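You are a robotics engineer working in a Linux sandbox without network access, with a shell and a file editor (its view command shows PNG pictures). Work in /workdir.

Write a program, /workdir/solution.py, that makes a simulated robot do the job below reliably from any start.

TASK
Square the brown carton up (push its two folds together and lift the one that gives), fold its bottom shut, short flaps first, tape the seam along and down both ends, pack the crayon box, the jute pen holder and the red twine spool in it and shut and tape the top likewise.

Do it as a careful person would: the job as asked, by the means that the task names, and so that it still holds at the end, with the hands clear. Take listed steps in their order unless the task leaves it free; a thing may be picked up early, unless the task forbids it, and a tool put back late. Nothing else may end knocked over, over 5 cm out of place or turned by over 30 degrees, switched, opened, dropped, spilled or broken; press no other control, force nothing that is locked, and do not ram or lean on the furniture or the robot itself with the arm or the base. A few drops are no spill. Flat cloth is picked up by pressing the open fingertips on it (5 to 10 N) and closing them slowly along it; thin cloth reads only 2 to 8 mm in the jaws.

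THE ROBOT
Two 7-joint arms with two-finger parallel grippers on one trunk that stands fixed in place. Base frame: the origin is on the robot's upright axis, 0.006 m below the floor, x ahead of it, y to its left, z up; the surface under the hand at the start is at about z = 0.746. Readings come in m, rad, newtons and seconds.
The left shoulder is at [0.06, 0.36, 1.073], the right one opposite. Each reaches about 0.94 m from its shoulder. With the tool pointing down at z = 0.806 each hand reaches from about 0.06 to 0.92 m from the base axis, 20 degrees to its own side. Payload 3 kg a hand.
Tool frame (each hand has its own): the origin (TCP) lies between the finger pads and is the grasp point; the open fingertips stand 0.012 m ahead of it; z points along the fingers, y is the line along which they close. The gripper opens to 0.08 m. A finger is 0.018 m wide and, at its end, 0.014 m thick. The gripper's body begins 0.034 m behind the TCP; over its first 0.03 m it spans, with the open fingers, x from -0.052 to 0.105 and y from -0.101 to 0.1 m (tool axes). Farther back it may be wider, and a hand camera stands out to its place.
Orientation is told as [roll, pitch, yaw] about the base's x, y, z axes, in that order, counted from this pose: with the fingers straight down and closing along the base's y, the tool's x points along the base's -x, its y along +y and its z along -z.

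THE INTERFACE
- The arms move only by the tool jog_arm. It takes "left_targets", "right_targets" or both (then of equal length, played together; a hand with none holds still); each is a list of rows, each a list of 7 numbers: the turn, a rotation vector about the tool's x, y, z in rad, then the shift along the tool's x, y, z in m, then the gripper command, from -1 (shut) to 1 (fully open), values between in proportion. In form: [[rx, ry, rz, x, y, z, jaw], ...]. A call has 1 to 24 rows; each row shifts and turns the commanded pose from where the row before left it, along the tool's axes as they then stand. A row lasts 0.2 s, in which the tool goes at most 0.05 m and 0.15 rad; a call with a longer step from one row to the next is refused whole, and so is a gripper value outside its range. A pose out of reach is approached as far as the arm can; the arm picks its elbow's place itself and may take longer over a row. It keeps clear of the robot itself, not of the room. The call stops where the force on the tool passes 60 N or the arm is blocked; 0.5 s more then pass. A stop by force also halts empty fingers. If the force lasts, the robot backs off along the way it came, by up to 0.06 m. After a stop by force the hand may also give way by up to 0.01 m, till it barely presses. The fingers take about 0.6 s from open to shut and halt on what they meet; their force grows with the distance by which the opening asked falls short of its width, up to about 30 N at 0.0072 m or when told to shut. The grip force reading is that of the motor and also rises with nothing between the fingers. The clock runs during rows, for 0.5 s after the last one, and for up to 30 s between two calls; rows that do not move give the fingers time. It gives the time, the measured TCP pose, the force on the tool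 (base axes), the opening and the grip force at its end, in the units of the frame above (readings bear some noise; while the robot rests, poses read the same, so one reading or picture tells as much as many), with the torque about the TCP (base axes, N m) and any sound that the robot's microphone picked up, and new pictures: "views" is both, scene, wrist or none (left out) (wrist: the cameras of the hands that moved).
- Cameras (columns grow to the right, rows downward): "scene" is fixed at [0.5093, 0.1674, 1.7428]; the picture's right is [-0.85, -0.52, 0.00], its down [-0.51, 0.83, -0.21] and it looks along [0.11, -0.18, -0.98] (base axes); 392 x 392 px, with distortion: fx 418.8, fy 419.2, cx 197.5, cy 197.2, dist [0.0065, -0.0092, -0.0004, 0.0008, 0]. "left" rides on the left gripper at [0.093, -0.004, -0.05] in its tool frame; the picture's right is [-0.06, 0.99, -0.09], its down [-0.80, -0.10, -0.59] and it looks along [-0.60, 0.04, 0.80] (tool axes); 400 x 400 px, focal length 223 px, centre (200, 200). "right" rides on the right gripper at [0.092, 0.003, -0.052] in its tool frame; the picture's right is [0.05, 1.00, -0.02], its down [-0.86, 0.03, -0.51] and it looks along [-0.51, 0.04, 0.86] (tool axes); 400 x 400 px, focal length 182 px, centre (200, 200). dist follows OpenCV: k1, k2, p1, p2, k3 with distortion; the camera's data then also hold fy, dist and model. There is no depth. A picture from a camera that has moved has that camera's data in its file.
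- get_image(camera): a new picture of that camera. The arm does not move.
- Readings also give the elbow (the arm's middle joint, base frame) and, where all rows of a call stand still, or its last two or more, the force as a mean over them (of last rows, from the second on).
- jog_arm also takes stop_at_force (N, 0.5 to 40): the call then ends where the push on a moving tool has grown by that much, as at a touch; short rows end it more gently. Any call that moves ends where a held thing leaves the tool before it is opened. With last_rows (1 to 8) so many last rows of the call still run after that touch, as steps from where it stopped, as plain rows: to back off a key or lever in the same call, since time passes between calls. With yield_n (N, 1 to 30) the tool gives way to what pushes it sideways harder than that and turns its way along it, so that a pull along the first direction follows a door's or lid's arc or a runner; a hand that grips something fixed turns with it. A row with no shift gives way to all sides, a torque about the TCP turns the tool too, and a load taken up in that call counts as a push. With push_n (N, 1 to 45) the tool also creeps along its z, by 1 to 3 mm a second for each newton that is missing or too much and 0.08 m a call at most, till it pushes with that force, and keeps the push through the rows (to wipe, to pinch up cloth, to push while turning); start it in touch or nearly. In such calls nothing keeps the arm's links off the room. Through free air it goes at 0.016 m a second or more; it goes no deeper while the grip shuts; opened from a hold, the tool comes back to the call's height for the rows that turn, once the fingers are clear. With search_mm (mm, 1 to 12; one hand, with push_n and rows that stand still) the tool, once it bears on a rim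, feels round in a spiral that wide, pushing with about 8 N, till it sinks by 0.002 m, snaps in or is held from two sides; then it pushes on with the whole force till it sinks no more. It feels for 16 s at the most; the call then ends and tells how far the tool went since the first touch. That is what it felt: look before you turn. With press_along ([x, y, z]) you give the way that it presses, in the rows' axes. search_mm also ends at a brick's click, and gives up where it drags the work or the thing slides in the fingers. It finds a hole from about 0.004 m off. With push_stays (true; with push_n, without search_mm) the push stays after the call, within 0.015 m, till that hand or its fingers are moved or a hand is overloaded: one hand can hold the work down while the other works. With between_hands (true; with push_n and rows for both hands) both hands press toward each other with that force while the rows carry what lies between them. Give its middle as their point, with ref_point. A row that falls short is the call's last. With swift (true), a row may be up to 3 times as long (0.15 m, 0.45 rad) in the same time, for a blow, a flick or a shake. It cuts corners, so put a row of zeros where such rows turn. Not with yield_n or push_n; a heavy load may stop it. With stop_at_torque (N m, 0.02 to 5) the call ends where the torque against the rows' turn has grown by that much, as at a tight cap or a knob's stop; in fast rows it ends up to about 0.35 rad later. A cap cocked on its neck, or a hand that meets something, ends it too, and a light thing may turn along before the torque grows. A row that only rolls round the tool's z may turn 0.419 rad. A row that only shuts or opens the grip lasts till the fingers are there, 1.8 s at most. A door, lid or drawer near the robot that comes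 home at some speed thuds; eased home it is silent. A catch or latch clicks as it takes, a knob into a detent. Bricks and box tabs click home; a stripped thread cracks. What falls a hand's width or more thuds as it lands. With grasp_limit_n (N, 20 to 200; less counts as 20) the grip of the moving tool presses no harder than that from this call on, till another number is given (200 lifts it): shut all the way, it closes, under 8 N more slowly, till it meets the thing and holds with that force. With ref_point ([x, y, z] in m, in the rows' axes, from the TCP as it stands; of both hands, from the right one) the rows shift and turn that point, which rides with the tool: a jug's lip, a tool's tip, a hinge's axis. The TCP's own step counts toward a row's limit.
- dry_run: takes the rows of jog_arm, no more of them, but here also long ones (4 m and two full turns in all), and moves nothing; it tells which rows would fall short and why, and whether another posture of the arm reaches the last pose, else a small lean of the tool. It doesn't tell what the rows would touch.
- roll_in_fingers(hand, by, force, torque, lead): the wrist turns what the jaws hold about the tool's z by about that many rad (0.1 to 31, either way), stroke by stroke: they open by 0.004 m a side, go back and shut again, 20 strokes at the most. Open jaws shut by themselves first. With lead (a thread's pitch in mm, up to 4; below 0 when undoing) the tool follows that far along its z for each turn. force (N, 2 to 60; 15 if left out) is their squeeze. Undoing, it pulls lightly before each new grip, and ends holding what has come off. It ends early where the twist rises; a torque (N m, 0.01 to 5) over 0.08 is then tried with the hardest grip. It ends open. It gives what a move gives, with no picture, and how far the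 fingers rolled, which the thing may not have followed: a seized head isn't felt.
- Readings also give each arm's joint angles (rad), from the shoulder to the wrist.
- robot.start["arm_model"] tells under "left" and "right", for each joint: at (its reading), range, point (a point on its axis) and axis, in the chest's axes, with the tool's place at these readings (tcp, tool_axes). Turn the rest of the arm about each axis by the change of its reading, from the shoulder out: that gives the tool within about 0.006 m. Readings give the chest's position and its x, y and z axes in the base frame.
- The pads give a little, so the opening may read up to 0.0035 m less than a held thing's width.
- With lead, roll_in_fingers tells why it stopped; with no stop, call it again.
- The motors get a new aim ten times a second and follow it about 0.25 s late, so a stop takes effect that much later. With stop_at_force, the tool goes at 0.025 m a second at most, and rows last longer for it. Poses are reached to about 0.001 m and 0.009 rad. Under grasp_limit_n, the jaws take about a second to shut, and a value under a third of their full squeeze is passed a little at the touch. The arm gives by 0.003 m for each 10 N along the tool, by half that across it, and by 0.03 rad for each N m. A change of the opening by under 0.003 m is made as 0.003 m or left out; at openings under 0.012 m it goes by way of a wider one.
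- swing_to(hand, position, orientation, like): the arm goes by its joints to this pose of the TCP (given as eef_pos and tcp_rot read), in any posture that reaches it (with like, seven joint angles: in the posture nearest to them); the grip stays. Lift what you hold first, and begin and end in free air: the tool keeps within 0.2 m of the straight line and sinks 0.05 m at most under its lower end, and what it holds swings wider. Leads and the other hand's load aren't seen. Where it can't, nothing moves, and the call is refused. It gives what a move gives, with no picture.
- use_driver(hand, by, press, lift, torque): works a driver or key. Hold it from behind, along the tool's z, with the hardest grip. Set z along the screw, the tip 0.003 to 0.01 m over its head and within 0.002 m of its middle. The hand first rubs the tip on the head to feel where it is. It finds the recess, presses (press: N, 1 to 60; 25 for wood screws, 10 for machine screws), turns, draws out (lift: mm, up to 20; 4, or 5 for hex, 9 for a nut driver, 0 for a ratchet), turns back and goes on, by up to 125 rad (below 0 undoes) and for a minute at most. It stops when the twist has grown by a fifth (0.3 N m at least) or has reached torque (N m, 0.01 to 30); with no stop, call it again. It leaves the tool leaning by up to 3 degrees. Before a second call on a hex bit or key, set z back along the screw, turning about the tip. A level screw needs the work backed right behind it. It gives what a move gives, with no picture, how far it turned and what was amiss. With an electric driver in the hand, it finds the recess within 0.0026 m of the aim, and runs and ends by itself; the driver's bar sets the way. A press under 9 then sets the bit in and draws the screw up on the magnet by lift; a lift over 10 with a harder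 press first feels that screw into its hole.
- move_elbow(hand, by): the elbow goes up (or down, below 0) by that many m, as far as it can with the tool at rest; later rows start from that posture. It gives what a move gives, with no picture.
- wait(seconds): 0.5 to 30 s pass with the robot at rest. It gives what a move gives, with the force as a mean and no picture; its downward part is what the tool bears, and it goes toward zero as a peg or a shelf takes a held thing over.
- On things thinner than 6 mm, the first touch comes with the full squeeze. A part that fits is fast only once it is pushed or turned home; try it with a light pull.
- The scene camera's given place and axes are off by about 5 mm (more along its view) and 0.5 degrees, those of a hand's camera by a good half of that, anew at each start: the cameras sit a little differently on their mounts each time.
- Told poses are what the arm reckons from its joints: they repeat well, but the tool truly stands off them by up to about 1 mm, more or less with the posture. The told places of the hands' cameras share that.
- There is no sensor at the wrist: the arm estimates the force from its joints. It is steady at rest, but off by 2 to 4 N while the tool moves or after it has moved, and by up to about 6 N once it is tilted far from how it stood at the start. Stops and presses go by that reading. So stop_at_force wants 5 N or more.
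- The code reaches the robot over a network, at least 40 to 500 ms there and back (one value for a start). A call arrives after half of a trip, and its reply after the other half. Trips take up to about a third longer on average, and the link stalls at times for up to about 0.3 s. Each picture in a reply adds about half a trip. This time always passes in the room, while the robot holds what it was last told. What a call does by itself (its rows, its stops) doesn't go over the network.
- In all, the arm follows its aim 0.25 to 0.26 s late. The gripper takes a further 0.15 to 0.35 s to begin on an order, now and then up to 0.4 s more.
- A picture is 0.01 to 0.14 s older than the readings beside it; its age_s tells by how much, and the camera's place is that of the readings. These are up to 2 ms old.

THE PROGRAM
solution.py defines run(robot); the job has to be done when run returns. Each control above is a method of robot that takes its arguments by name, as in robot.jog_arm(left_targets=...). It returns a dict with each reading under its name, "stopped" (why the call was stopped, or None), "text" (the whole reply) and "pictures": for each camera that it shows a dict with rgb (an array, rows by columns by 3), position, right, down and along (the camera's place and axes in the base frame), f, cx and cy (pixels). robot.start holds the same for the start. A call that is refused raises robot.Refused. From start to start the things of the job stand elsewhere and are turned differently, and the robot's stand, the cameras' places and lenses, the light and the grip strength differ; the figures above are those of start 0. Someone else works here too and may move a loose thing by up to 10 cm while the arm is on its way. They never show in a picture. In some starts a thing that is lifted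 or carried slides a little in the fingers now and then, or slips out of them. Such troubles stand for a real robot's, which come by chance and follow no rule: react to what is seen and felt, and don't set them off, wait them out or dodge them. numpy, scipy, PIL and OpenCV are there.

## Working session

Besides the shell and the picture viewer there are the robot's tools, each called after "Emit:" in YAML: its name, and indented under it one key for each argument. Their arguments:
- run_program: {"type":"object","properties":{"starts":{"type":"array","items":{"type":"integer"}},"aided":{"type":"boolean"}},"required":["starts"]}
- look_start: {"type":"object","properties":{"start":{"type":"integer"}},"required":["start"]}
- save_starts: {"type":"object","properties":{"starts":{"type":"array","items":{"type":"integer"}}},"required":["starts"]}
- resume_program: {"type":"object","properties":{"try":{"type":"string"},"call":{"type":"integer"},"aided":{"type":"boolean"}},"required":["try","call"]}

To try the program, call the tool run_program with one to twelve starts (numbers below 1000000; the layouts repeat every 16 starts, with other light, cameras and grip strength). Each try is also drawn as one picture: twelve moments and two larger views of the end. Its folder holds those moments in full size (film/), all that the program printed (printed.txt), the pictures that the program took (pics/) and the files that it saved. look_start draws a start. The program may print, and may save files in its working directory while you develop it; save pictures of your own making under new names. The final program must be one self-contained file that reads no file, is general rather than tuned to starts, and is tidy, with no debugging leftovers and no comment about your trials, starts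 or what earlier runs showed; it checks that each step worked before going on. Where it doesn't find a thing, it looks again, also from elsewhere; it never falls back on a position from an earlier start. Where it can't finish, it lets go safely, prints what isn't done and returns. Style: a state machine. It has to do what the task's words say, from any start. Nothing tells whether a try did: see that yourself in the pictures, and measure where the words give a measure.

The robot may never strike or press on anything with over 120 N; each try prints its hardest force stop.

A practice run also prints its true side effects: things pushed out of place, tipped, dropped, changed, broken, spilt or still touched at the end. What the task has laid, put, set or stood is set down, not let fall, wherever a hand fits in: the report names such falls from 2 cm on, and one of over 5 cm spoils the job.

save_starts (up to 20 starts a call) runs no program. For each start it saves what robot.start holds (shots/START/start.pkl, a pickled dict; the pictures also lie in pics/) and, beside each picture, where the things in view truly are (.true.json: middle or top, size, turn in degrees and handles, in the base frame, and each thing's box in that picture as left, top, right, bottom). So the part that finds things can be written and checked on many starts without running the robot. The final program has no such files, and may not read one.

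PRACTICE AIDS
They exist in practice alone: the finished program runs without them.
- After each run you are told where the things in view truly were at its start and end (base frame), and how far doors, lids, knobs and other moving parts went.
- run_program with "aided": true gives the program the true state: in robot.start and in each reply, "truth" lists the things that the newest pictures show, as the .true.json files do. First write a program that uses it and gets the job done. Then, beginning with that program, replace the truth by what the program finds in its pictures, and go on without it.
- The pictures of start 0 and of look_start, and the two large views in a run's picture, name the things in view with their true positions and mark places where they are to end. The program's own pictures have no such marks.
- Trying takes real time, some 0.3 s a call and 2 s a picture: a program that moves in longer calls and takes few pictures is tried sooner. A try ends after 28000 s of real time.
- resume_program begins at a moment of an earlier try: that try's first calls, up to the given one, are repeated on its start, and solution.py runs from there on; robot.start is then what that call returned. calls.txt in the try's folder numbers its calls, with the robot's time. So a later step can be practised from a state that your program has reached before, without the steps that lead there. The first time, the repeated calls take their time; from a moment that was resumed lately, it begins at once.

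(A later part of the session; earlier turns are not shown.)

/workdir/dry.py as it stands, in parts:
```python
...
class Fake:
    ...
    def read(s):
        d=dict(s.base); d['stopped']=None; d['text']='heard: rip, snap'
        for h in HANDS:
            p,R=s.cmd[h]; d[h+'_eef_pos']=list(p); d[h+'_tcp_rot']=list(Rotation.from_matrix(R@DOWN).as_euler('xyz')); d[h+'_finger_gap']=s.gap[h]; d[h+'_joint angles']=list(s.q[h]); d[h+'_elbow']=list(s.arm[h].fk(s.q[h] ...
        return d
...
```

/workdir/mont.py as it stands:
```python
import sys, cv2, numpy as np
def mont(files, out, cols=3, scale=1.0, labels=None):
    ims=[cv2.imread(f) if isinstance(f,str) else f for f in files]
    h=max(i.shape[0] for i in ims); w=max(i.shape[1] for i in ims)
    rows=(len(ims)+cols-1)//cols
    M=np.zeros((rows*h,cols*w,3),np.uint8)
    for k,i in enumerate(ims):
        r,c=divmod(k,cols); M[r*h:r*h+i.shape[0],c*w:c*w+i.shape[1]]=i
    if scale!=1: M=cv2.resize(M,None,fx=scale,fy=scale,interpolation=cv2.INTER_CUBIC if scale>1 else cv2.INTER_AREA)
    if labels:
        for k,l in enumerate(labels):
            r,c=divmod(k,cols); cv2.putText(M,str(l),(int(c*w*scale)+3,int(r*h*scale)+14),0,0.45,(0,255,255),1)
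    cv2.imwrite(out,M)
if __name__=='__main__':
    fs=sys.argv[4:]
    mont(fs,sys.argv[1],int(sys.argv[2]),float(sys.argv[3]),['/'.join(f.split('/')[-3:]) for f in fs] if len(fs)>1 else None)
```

```bash
cd /workdir && cat src/f_room.py
```

```text
LEANS = (-20, 0, 25, 45)


class Thing:
    """Something that is picked up. Its discs (x, y, radius, height) cover it; grips are hand poses in its frame."""

    sizes = slack = ()
    period, squeeze, sure, hand, place = 0, 20, 0.27, "left", None

    def find(self, views, around, shifts, step):
        return search(views, self.shape(*self.sizes), around, shifts, step, self.period / 2, 15)[0]

    def cover(self):
        discs = np.array(self.discs(), float)
        discs[:, :2] = self.place.world(discs[:, :3] * (1, 1, 0))[:, :2]
        return discs

    def hull(self, place=None):
        rims = [circle((x, y, z), radius + 0.003, 12)[:, :3] for x, y, radius, height in self.discs() for z in (0, height)]
        return (place or self.place).world(np.vstack(rims))

    def working_grips(self):
        return self.grips()

    def far_grips(self):
        """Grips that reach farther than the others, but are only good for dragging the thing."""
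        return []

    def presses(self):
        """Poses with the fingertips on the thing's top, which reach farther still."""
        return []

    def tumbles(self):
        """The thing in the other ways in which it may lie after a fall."""
        return []


class Gun(Thing):
    name, period, squeeze, sure, hand, width = "tape gun", 360, 200, 0.45, "right", 0.022
    points_ahead = property(lambda self: abs(wrap(self.place.yaw - 20)) < 110)

    def shape(self):
        return GUN

    def discs(self):
        return [(*GUN_HUB[:2], 0.056, 0.06), (0.145, -0.012, 0.035, 0.056), (*GUN_ROLLER[:2], 0.02, 0.056),
                *((x, 0, 0.016, 0.042) for x in (-0.095, -0.06, -0.025, 0.01))]

    def grips(self):
        """With the camera on the robot's side, so that the wrist can turn the gun to point ahead."""
        return [Frame((GUN_GRIP, 0, 0.029), tool_axes(-Z, -X if self.points_ahead else X), 0.06)]

    def far_grips(self):
        return [Frame((x, 0, 0.033), leaning(toward(side), lean, end * X), 0.055) for end in (-1, 1) for x, side, lean in
                ((-0.02, 0, 0), (-0.02, 90, 28), (-0.02, -90, 28), (-0.095, 90, 28), (-0.095, -90, 28), (-0.095, 180, 28))]

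    def presses(self):
        return [touching(leaning(toward(side), 45, -toward(side)), 0.02, vec(GUN_HUB[0], 0, 0.057), Z) for side in range(0, 360, 15)]

    def working_grips(self):
        return self.grips() if self.points_ahead else []

    def tumbles(self):
        yield FlippedGun()
        for spin, side in ((68, -99), (141, -99), (-83, 83)):
            yield ToppledGun(self, spin, side)


class CrayonBox(Thing):
    name, period, sure = "crayon box", 180, 0.22
    sizes, slack, shape = (0.05, 0.025, 0.024), (0.004, 0.002, 0.002), staticmethod(box_shape)
    width = property(lambda self: 2 * self.sizes[1])

    def discs(self):
        return [(x, 0, 0.033, self.sizes[2]) for x in (-0.028, 0.028)]

    def grips(self, leans=LEANS, off_middle=0.0, depth=0.004):
        return [Frame((end * off_middle, 0, self.sizes[2] - depth), leaning(-end * X, lean, end * X), self.width + 0.022)
                for end in (1, -1) for lean in leans]

    def working_grips(self):
        """Near either end and leaning back over the box, as the hand has to lean to get down into the carton."""
        return self.grips([10], 0.033, 0)


class Round(Thing):
    width = property(lambda self: 2 * self.sizes[0])

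    def discs(self):
        return [(0, 0, *self.sizes)]

    def grips(self, leans=LEANS):
        return [Frame((0, 0, self.sizes[1] - 0.01), leaning(-toward(yaw), lean, toward(yaw)), min(self.width + 0.022, OPEN))
                for yaw in range(0, 360, 15) for lean in leans]

    def working_grips(self):
        return self.grips([self.lean])

    def tumbles(self):
        grip = Frame((0, 0, self.sizes[1] - 0.014), leaning(X, 45, X), OPEN)
        yield Toppled(self, lying_shape(*self.sizes, self.red), 0, [grip], self.width)


class Spool(Round):
    name, lean, sure, red = "twine spool", 26, 0.4, True
    sizes, slack, shape = (0.0245, 0.043), (0.0015, 0.0015), staticmethod(spool_shape)


class Holder(Round):
    name, lean, sure, red = "pen holder", -5, 0.33, False
    sizes, slack, shape = (0.028, 0.071), (0.003, 0.005), staticmethod(holder_shape)


class Toppled(Thing):
    """A thing that lies on the rim of its first disc, spun about it by so many degrees."""

    period, askew = 360, 20

    def __init__(self, thing, shape, spin, grips, width):
        self.name, self.hand, self.squeeze, self.width = thing.name, thing.hand, thing.squeeze, width
        x, y, self.radius, _ = thing.discs()[0]
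        self.middle, axes = vec(x, y, 0), turn(Y, -90) @ turn(Z, spin)
        self.lie = Frame(self.radius * Z - axes @ self.middle, axes)
        self.own_shape, self.own_grips = shape, grips

    def shape(self):
        return posed(self.own_shape, self.lie)

    def grips(self):
        return [carried(self.lie, grip) for grip in self.own_grips]

    def ways(self, grip):
        """The hand's way up from here, and down to where the thing is let go: askew, but so that it sinks on its foot."""
        axes = self.lie.axes.T @ grip.axes
        onward = toward(bearing(axes[:, 2]))
        rim, tilt = self.middle + self.radius * onward, turn(np.cross(Z, onward), self.askew)
        last = Frame(rim + tilt @ (self.lie.local(grip.point) - rim), tilt @ axes, 0)
        return [grip.shifted(0.1 * Z, 0)], [last.shifted(0.12 * Z), last]


class ToppledGun(Toppled):
    """The tape gun on its edge. It is taken by its roll, from the side with that bearing."""

    sure, askew = 0.22, 45

    def __init__(self, gun, spin, side):
        grips = [Frame(vec(*GUN_HUB[:2], 0.028) + 0.036 * toward(side), tool_axes(-toward(side), toward(side + quarter)), OPEN)
                 for quarter in (-90, 90)]
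        super().__init__(gun, edgewise_shape(-spin), spin, grips, 0.054)


class FlippedGun(Thing):
    """The tape gun with its plate up."""

    name, period, hand, width, far_grips, presses = Gun.name, Gun.period, Gun.hand, Gun.width, Gun.far_grips, Gun.presses

    def shape(self):
        return posed(GUN_FROM_BELOW, Frame(0.058 * Z, turn(X, 180)))

    def discs(self):
        return [(x, -y, radius, height) for x, y, radius, height in Gun().discs()]

    def grips(self):
        return [Frame((-0.088, 0, 0.023), tool_axes(-Z, end * X), 0.06) for end in (-1, 1)]

    def ways(self, grip):
        """Held lightly by the end of its handle, it swings between the fingers: up to hang, and down on its other side."""
        length = GUN_ROLLER[0] - grip.point[0]

        def raised(angle, axes, drag=0.0):
            x = GUN_ROLLER[0] - length * cos(angle) + drag * sin(angle)
            return Frame((x, 0, 0.029 * cos(angle) + (length + 0.012) * sin(angle)), axes, 0)

        up = [raised(angle, grip.axes) for angle in range(10, 91, 10)]
        # Its foot is dragged a little on the way down, so that it cannot stand against the hand like a strut.
        down = [raised(angle, turn(Y, -angle / 3) @ turn(Z, 180) @ grip.axes, 0.05) for angle in range(90, -1, -10)]
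        return [*up, up[-1].shifted(0.03 * Z)], [down[0].shifted(0.03 * Z), *down]


def carried(place, grip):
    return Frame(place.world(grip.point), place.axes @ grip.axes, grip.gap)


def twist(hand, axes):
    """By how many degrees a hand that points down is turned from where it is most at ease."""
    return wrap(bearing(axes[:, 0]) - HANDS[hand] * 110)


def hand_balls(pose):
    """Balls that cover a hand: their middles in the base frame, and their radii."""
    balls = [(0, y, z, 0.024) for y in np.linspace(-0.08, 0.08, 7) for z in (-0.056, -0.09)]
    balls += [(0, side * (pose.gap / 2 + y), z, 0.01) for side in (-1, 1) for y, z in ((0.006, 0.003), (0.017, -0.024))]
    balls += [(0.09, 0, -0.063, 0.022), (-0.04, 0, -0.06, 0.02), (0, 0, -0.15, 0.05), (0, 0, -0.22, 0.055)]
    balls = np.array(balls)
    return pose.world(balls[:, :3]), balls[:, 3]


def beyond(place, points, x0, y0, x1, y1):
    """The distance of points from an oblong that is given in a frame."""
    local = place.local(points)[..., :2]
    return np.linalg.norm(local - np.clip(local, (x0, y0), (x1, y1)), axis=-1)


class Room:
    """Where everything stands, and where there is room."""

    SHOULDERS = {"left": vec(0.06, 0.36, 1.073), "right": vec(0.06, -0.36, 1.073)}

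    def __init__(self):
        self.table = self.leaflet = self.flat = self.work = self.rolling = None
        self.backed = HANDS["left"]
        self.gun, self.box, self.spool, self.holder = Gun(), CrayonBox(), Spool(), Holder()
        self.loose = [self.gun, self.spool, self.holder, self.box]

    @property
    def goods(self):
        """What is still to be packed, in order."""
        return [thing for thing in (self.box, self.spool, self.holder) if thing in self.loose]

    def set_height(self, z):
        for place in (self.table, self.leaflet, self.flat, *(thing.place for thing in self.loose)):
            place.point[2] = z

    def from_leaflet(self, points):
        x, y, z = np.moveaxis(self.leaflet.local(points), -1, 0)
        face = (z * LEAFLET_LEAN - x * LEAFLET_TOP) / np.hypot(LEAFLET_LEAN, LEAFLET_TOP)
        return np.max([face, np.abs(y) - LEAFLET_HALF, x - LEAFLET_DEPTH, z - LEAFLET_TOP], 0)

    def from_rim(self, points):
        x, y, _ = np.moveaxis(self.table.local(points), -1, 0)
        return np.minimum(x, TABLE_HALF - np.abs(y))

    def from_wall(self, points):
        """The distance from the wall along the table's left end, and from the window sill in front of it."""
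        x, y, _ = np.moveaxis(self.table.local(points), -1, 0)
        return TABLE_HALF - y - SILL * (x < 0.05)

    def wrist_room(self, points):
        """What is left between the wall and the widest part of a wrist at these points."""
        return self.from_wall(points) - 0.13

    def from_thing(self, thing, points):
        discs = thing.cover()
        aside = np.linalg.norm(points[..., None, :2] - discs[:, :2], axis=-1) - discs[:, 2]
        return np.maximum(aside, points[..., None, 2] - self.table.point[2] - discs[:, 3]).min(-1)

    def others(self, thing=None):
        return [other for other in self.loose if other.place and not (thing and other.name == thing.name)]

    def clearance(self, points, but=None):
        things = [self.from_thing(thing, points) for thing in self.others(but)]
        return np.min([self.from_leaflet(points), self.from_wall(points), *things], 0)

    def from_flat(self, points):
        return beyond(self.flat, points, -FLAT_DEPTH, -FLAT_HALF, FLAT_DEPTH, FLAT_HALF)

    def from_work(self, points, thing):
        """A thing's distance from where carton and hands pass low over the table, also to take the gun and the crayon box."""
        tall = thing is self.holder
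        zones = [*product((self.work, self.rolling), [(-0.14, -0.24, 0.14, 0.21), (-0.05, -0.31, 0.08, 0.4 if tall else 0.3)]),
                 *((low.place, (-0.05, -0.105, 0.05, 0.105)) for low in (self.gun, self.box) if tall and low in self.loose)]
        if thing is self.box:  # behind the carton, the forearm would come down on the flaps
            behind = self.rolling.point + 0.088 * toward(bearing(self.rolling.point - self.SHOULDERS[thing.hand]))
            zones.append((Place(behind, self.rolling.yaw), (0, -0.13, 0.16, 0.13)))
        for _, x, way in self.slides():
            zones += product(way, [(-FLAT_DEPTH, -FLAT_HALF, FLAT_DEPTH, FLAT_HALF), (x - 0.03, -0.255, x + 0.03, 0.255)])
        return np.min([beyond(place, points, *bounds) for place, bounds in zones], 0)

    def slides(self):
        """How the flat carton gets to where it is squared: which hands, at what x on its folds, through which places.

        While only one hand reaches, that one pushes it on, and steers it by pushing off the middle."""
        flat, goal = self.flat, self.squaring
        for _ in range(4):
            if all(self.stretch(hand, flat.at(FOLD_GRIP, side * 0.125, 0.22)) < 0.79 for hand, side in HANDS.items()):
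                break
            hand, yaw = self.nearer_hand(flat.point), np.clip(goal.yaw - flat.yaw, -25, 25)
            way = [flat, *flat.way_to(flat.moved(yaw=yaw / 2).moved(y=-0.07 * HANDS[hand], yaw=yaw / 2))]
            yield [hand], -HANDS[hand] * yaw / 280, way
            flat = way[-1]
        yield list(HANDS), FOLD_GRIP, [flat, *flat.way_to(goal)]

    @property
    def squaring(self):
        return self.rolling.moved(y=-0.035 * self.backed)

    def stretch(self, hand, points):
        return np.linalg.norm(points - self.SHOULDERS[hand], axis=-1)

    def within_reach(self, hand, pose):
        """A pose of a hand, drawn toward its shoulder if the arm is too short for it."""
        wrist = pose.at(z=-WRIST)
        return pose.shifted(max(self.stretch(hand, wrist) - 0.76, 0) * toward(bearing(self.SHOULDERS[hand] - wrist)))

    def forearm(self, hand, pose):
        """Where the forearm ends beside a hand's wrist: at its joint, and at the bulge on its inner side."""
        wrist = pose.at(z=-WRIST)
        axes = tool_axes(pose.axes[:, 2], toward(bearing(self.SHOULDERS[hand] - wrist)) + 0.7 * Z)
        return Frame(wrist, axes).world(np.array([(0.088, 0, 0), (0.088, -0.075 * HANDS[hand], 0)]))

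    def nearer_hand(self, point):
        return min(HANDS, key=lambda hand: self.stretch(hand, point))

    def lookout(self, hand, point):
        """The spot nearest to a point that a hand reaches above all that stands on the table."""
        spots = self.table.moved(0.25, z=0.31).world(square_grid(0.25, TABLE_HALF, 0.02))
        stretch = self.stretch(hand, spots + WRIST * Z)
        spots = spots[(self.wrist_room(spots) > 0.02) & (stretch > 0.38) & (stretch < 0.72)]
        return spots[np.linalg.norm(spots - point, axis=1).argmin()]

    def bare_spot(self):
        """A hand, and a spot within its reach where it can touch the table."""
        spots = self.flat.world(square_grid(0.3, 0.45, 0.01))
        centres, radii = hand_balls(Frame(TIP * Z, DOWN, 0.02))
        free = np.min([(self.clearance(spots[:, None] + centres) - radii).min(1),
                       self.from_flat(spots) - 0.02, self.from_rim(spots) - 0.02], 0)
        merits = {hand: np.minimum(free, 0.04) - 10 * (self.stretch(hand, spots + 0.22 * Z) - 0.5) ** 4 for hand in HANDS}
        hand = max(HANDS, key=lambda hand: merits[hand].max())
        return hand, spots[merits[hand].argmax()]

    def choose_work_place(self):
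        """The place and heading for the standing carton that leaves the arms and the tape gun most room.

        Rolling the carton over takes more width, and is done farther along the table if the wall is near."""
        spots = vec(0.57, -0.1, self.table.point[2]) + square_grid(0.2, 0.45, 0.005)
        choices = []
        for heading in range(-30, 21, 2):
            def at(*offset):
                return spots + turn(Z, heading) @ offset

            wants = [(self.from_rim(spots), 0.125), (self.from_rim(at(0, 0.15, 0)), 0.02), (self.from_rim(at(0, -0.22, 0)), 0.02),
                     *((self.from_leaflet(at(*point)), 0.02) for point in
                       [(0.35, -0.034, 0.145), (0.35, -0.11, 0.145), (0.32, -0.29, 0.17),
                        (0.13, 0.15, 0), (0.13, -0.03, 0), (0.13, -0.22, 0), (0.09, -0.45, 0.07)]),
                     (self.from_wall(at(0.08, 0.45, 0)), 0), (self.from_thing(self.gun, spots), 0.17),
                     (np.linalg.norm(spots - self.gun.place.point, axis=1), 0.24),
                     (0.765, self.stretch("right", at(0.262, -0.2, 0.32))), (self.stretch("right", at(-0.28, -0.18, 0.2)), 0.295),
                     (0.77, self.stretch("left", at(-0.07, 0, 0.45))), (spots[:, 0], 0.38 + 0.43 * spots[:, 1] - 0.012 * heading),
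                     (3 * self.stretch("right", at(-0.365, 0, 0.375)), 3 * 0.165)]
            cost = sum(np.maximum(need - have, 0) ** 2 for have, need in wants)
            cost += 0.005 * (np.sum((spots[:, :2] - (0.58, 0)) ** 2, 1) + (0.004 * heading) ** 2)
            choices.append((cost.min(), heading, spots[cost.argmin()]))
        _, heading, spot = min(choices)
        self.work = Place(spot, heading)
        self.rolling = Place(spot - max(0.045 - self.from_wall(self.work.at(0.08, 0.45)), 0) * self.table.left, heading)
        for thing in self.goods:
            thing.hand = "left" if self.stretch("left", self.rolling.at(z=0.33)) < 0.74 else "right"

    def in_the_way(self, thing):
        discs = thing.cover()
        points = np.column_stack([discs[:, :2], np.full(len(discs), self.table.point[2])])
        return (self.from_work(points, thing) - discs[:, 2]).min() < 0

    def parkings(self, thing, grips):
        """For each turn of a thing, the nearest place that is off the work and leaves room for these grips, after its cost."""
        spots = self.table.at(0.25) + square_grid(0.25, TABLE_HALF, 0.015) @ self.table.axes.T
        discs = np.array([*thing.discs(), *((*grip.point[:2], 0.016, 0) for grip in grips)])
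        yaws = range(-60, 61, 10) if thing is self.gun else thing.place.yaw + np.arange(0, 360, 15)
        for yaw in yaws:
            points = spots[:, None] + (discs[:, :3] * (1, 1, 0)) @ turn(Z, yaw).T
            wants = [(self.from_work(points, thing), 0.015, 3), (self.from_rim(points), 0.02, 3),
                     (self.clearance(points, thing), 0.035, 3), (self.clearance(points, thing), 0.08, 0.1)]
            cost = sum(weight * np.maximum(need - (have - discs[:, 2]).min(1), 0) for have, need, weight in wants)
            cost += 0.02 * np.linalg.norm(spots - thing.place.point, axis=1) + 0.00002 * abs(wrap(yaw - thing.place.yaw))
            for grip in grips:
                balls, radii = hand_balls(grip)
                cost += 3 * np.maximum(radii + 0.005 - self.clearance(spots[:, None] + balls @ turn(Z, yaw).T, thing), 0).max(1)
                wrists = spots + turn(Z, yaw) @ grip.at(z=-WRIST)
                stretch = self.stretch(thing.hand, wrists + 0.09 * Z)
                cost += np.maximum([stretch - 0.7, 0.33 - stretch, 0.015 - self.wrist_room(wrists)], 0).sum(0)
                cost += 0.001 * max(abs(twist(thing.hand, turn(Z, yaw) @ grip.axes)) - (120 if thing is self.gun else 80), 0)
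            yield cost.min(), Place(spots[cost.argmin()], yaw)
```

```bash
cd /workdir && cat > endpics.py <<'E'
import sys,glob,cv2
from mont import mont
run=sys.argv[1]; ims=[];lab=[]
for d in sorted(glob.glob(f'runs/{run}_*')):
    if 'Done.' not in open(d+'/printed.txt').read(): continue
    fs=sorted(glob.glob(d+'/pics/*.png'))
    for f in fs[-4:-2]:
        ims.append(cv2.imread(f)[20:330]); lab.append(d[-4:]+' '+f.split('/')[-1])
mont(ims,'v/a.png',6,0.8,lab)
E
python3 endpics.py 119; ls runs/119_start1021/pics | grep png | tail -40 | tr '\n' ' '; sed -n 125,186p runs/119_start1021/calls.txt | tr '\n' ';'; cat build.py sm.sh lg.sh
```

```text
045_left.png 059_left.png 060_right.png 069_left.png 070_right.png 087_left.png 088_right.png 105_left.png 106_right.png 122_left.png 123_right.png 135_left.png 136_right.png 145_left.png 146_right.png 153_right.png 155_right.png 158_right.png 168_left.png 169_right.png 173_right.png 175_right.png 182_right.png 190_left.png 191_right.png 194_right.png 197_right.png 203_right.png 205_right.png 228_left.png 229_right.png 232_right.png 234_right.png 241_right.png 249_left.png 250_right.png 253_right.png 255_right.png 262_right.png 264_right.png 125 228.2 s jog_arm;126 228.3 s get_image;127 230.0 s jog_arm;128 230.1 s get_image;129 233.3 s jog_arm;130 235.3 s jog_arm;131 235.4 s get_image;132 237.1 s jog_arm;133 242.5 s jog_arm;134 244.6 s jog_arm;135 245.3 s jog_arm;136 246.1 s jog_arm;137 250.6 s jog_arm;138 251.4 s swing_to;139 252.2 s swing_to;140 252.2 s get_image;141 252.3 s get_image;142 255.9 s jog_arm;143 257.9 s jog_arm;144 258.0 s get_image;145 261.0 s jog_arm;146 261.0 s get_image;147 262.9 s jog_arm;148 262.9 s dry_run;149 263.0 s dry_run;150 266.7 s jog_arm;151 267.5 s move_elbow;152 268.9 s jog_arm;153 268.9 s get_image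;154 270.7 s jog_arm;155 271.5 s jog_arm;156 272.4 s jog_arm;157 276.1 s jog_arm;158 276.9 s swing_to;159 277.7 s swing_to;160 277.8 s get_image;161 277.9 s get_image;162 280.7 s jog_arm;163 282.8 s jog_arm;164 282.9 s get_image;165 286.0 s jog_arm;166 286.0 s get_image;167 287.6 s jog_arm;168 287.6 s dry_run;169 291.4 s jog_arm;170 292.2 s move_elbow;171 293.6 s jog_arm;172 293.6 s get_image;173 295.4 s jog_arm;174 295.4 s get_image;175 297.0 s jog_arm;176 301.6 s jog_arm;177 306.1 s jog_arm;178 307.7 s jog_arm;179 308.4 s jog_arm;180 310.9 s jog_arm;181 313.2 s jog_arm;182 314.2 s jog_arm;183 315.9 s jog_arm;184 320.7 s jog_arm;185 324.4 s jog_arm;186 326.0 s jog_arm;"""build.py final | build.py [stop=a,b] [from=runs/X/sNNN_state.pkl]"""
import sys,glob,base64,zlib,os
o=dict(a.split('=') if '=' in a else (a,1) for a in sys.argv[1:])
s=''.join(open(f).read() for f in sorted(glob.glob('/workdir/src/?_*.py')))
if 'final' not in o:
    r=None
    if 'from' in o: f=glob.glob(o['from'])[0]; r=(int(os.path.basename(f)[1:4]),base64.b64encode(zlib.compress(open(f,'rb').read())).decode()); print(f)
    s+=open('/workdir/src/dev.py').read()+f"RESUME={r!r}\nSTOP={str(o.get('stop','')).split(',')!r}\n"
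if 'x' in o: s+=open(o['x']).read()
open('/workdir/solution.py','w').write(s); compile(s,'solution.py','exec')
# sm.sh N : summary of last N runs
for d in $(ls -d /workdir/runs/*|sort -V|tail -$1); do echo "# $(basename $d) parks $(grep -c ' park:.*' $d/log.txt) $(grep tape_contrast $d/log.txt | awk '{n=split($4,a,","); m=99; for(i=1;i<=11;i++) if(a[i]+0<m) m=a[i]; printf "[%s: %s %s,%s %s,%s]",$2,m,a[12],a[13],a[14],a[15]}') snaps $(grep -o snap $d/log.txt | wc -l)"; awk '{n=($1=="=="||$1==">")?$2:$1; if(n+0>0)c=n+0} /^(!!|EXC|[A-Za-z]*Error)/{print "   ",c,$0}' $d/log.txt | sed 's/; the commanded pose.*//' | cut -c1-130; done
# lg.sh RUN from to : log lines by call number
awk -v a=$2 -v b=$3 '{n=($1=="=="||$1==">")?$2:$1; if(n+0>0)c=n+0; if(c>=a&&c<=b)print}' /workdir/runs/$1*/log.txt | grep -v ' rest:.*g=80 *$' | sed 's/stops so far.*//; s/  */ /g; s/:[0-9]* |/ |/' | cut -c1-${4:-200}
```

View /workdir/v/a.png

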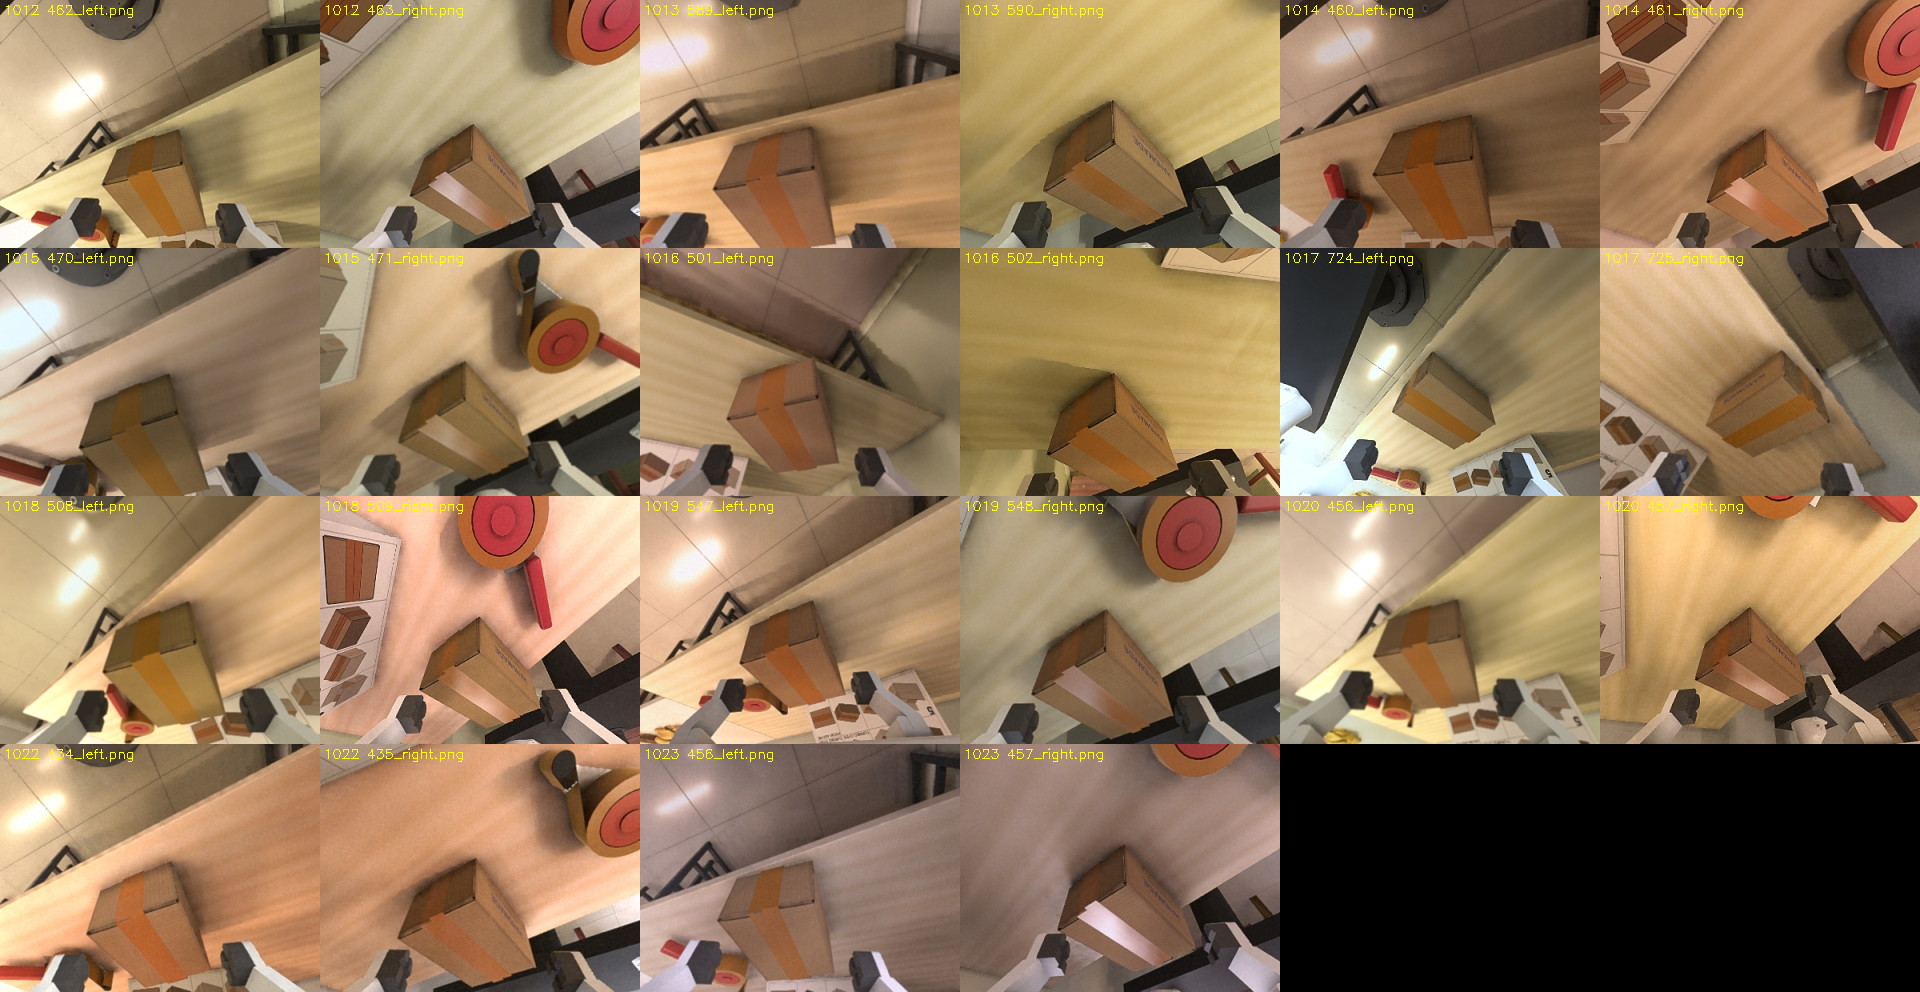

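```bash
cd /workdir; python3 build.py
```

```text
(no output)
```

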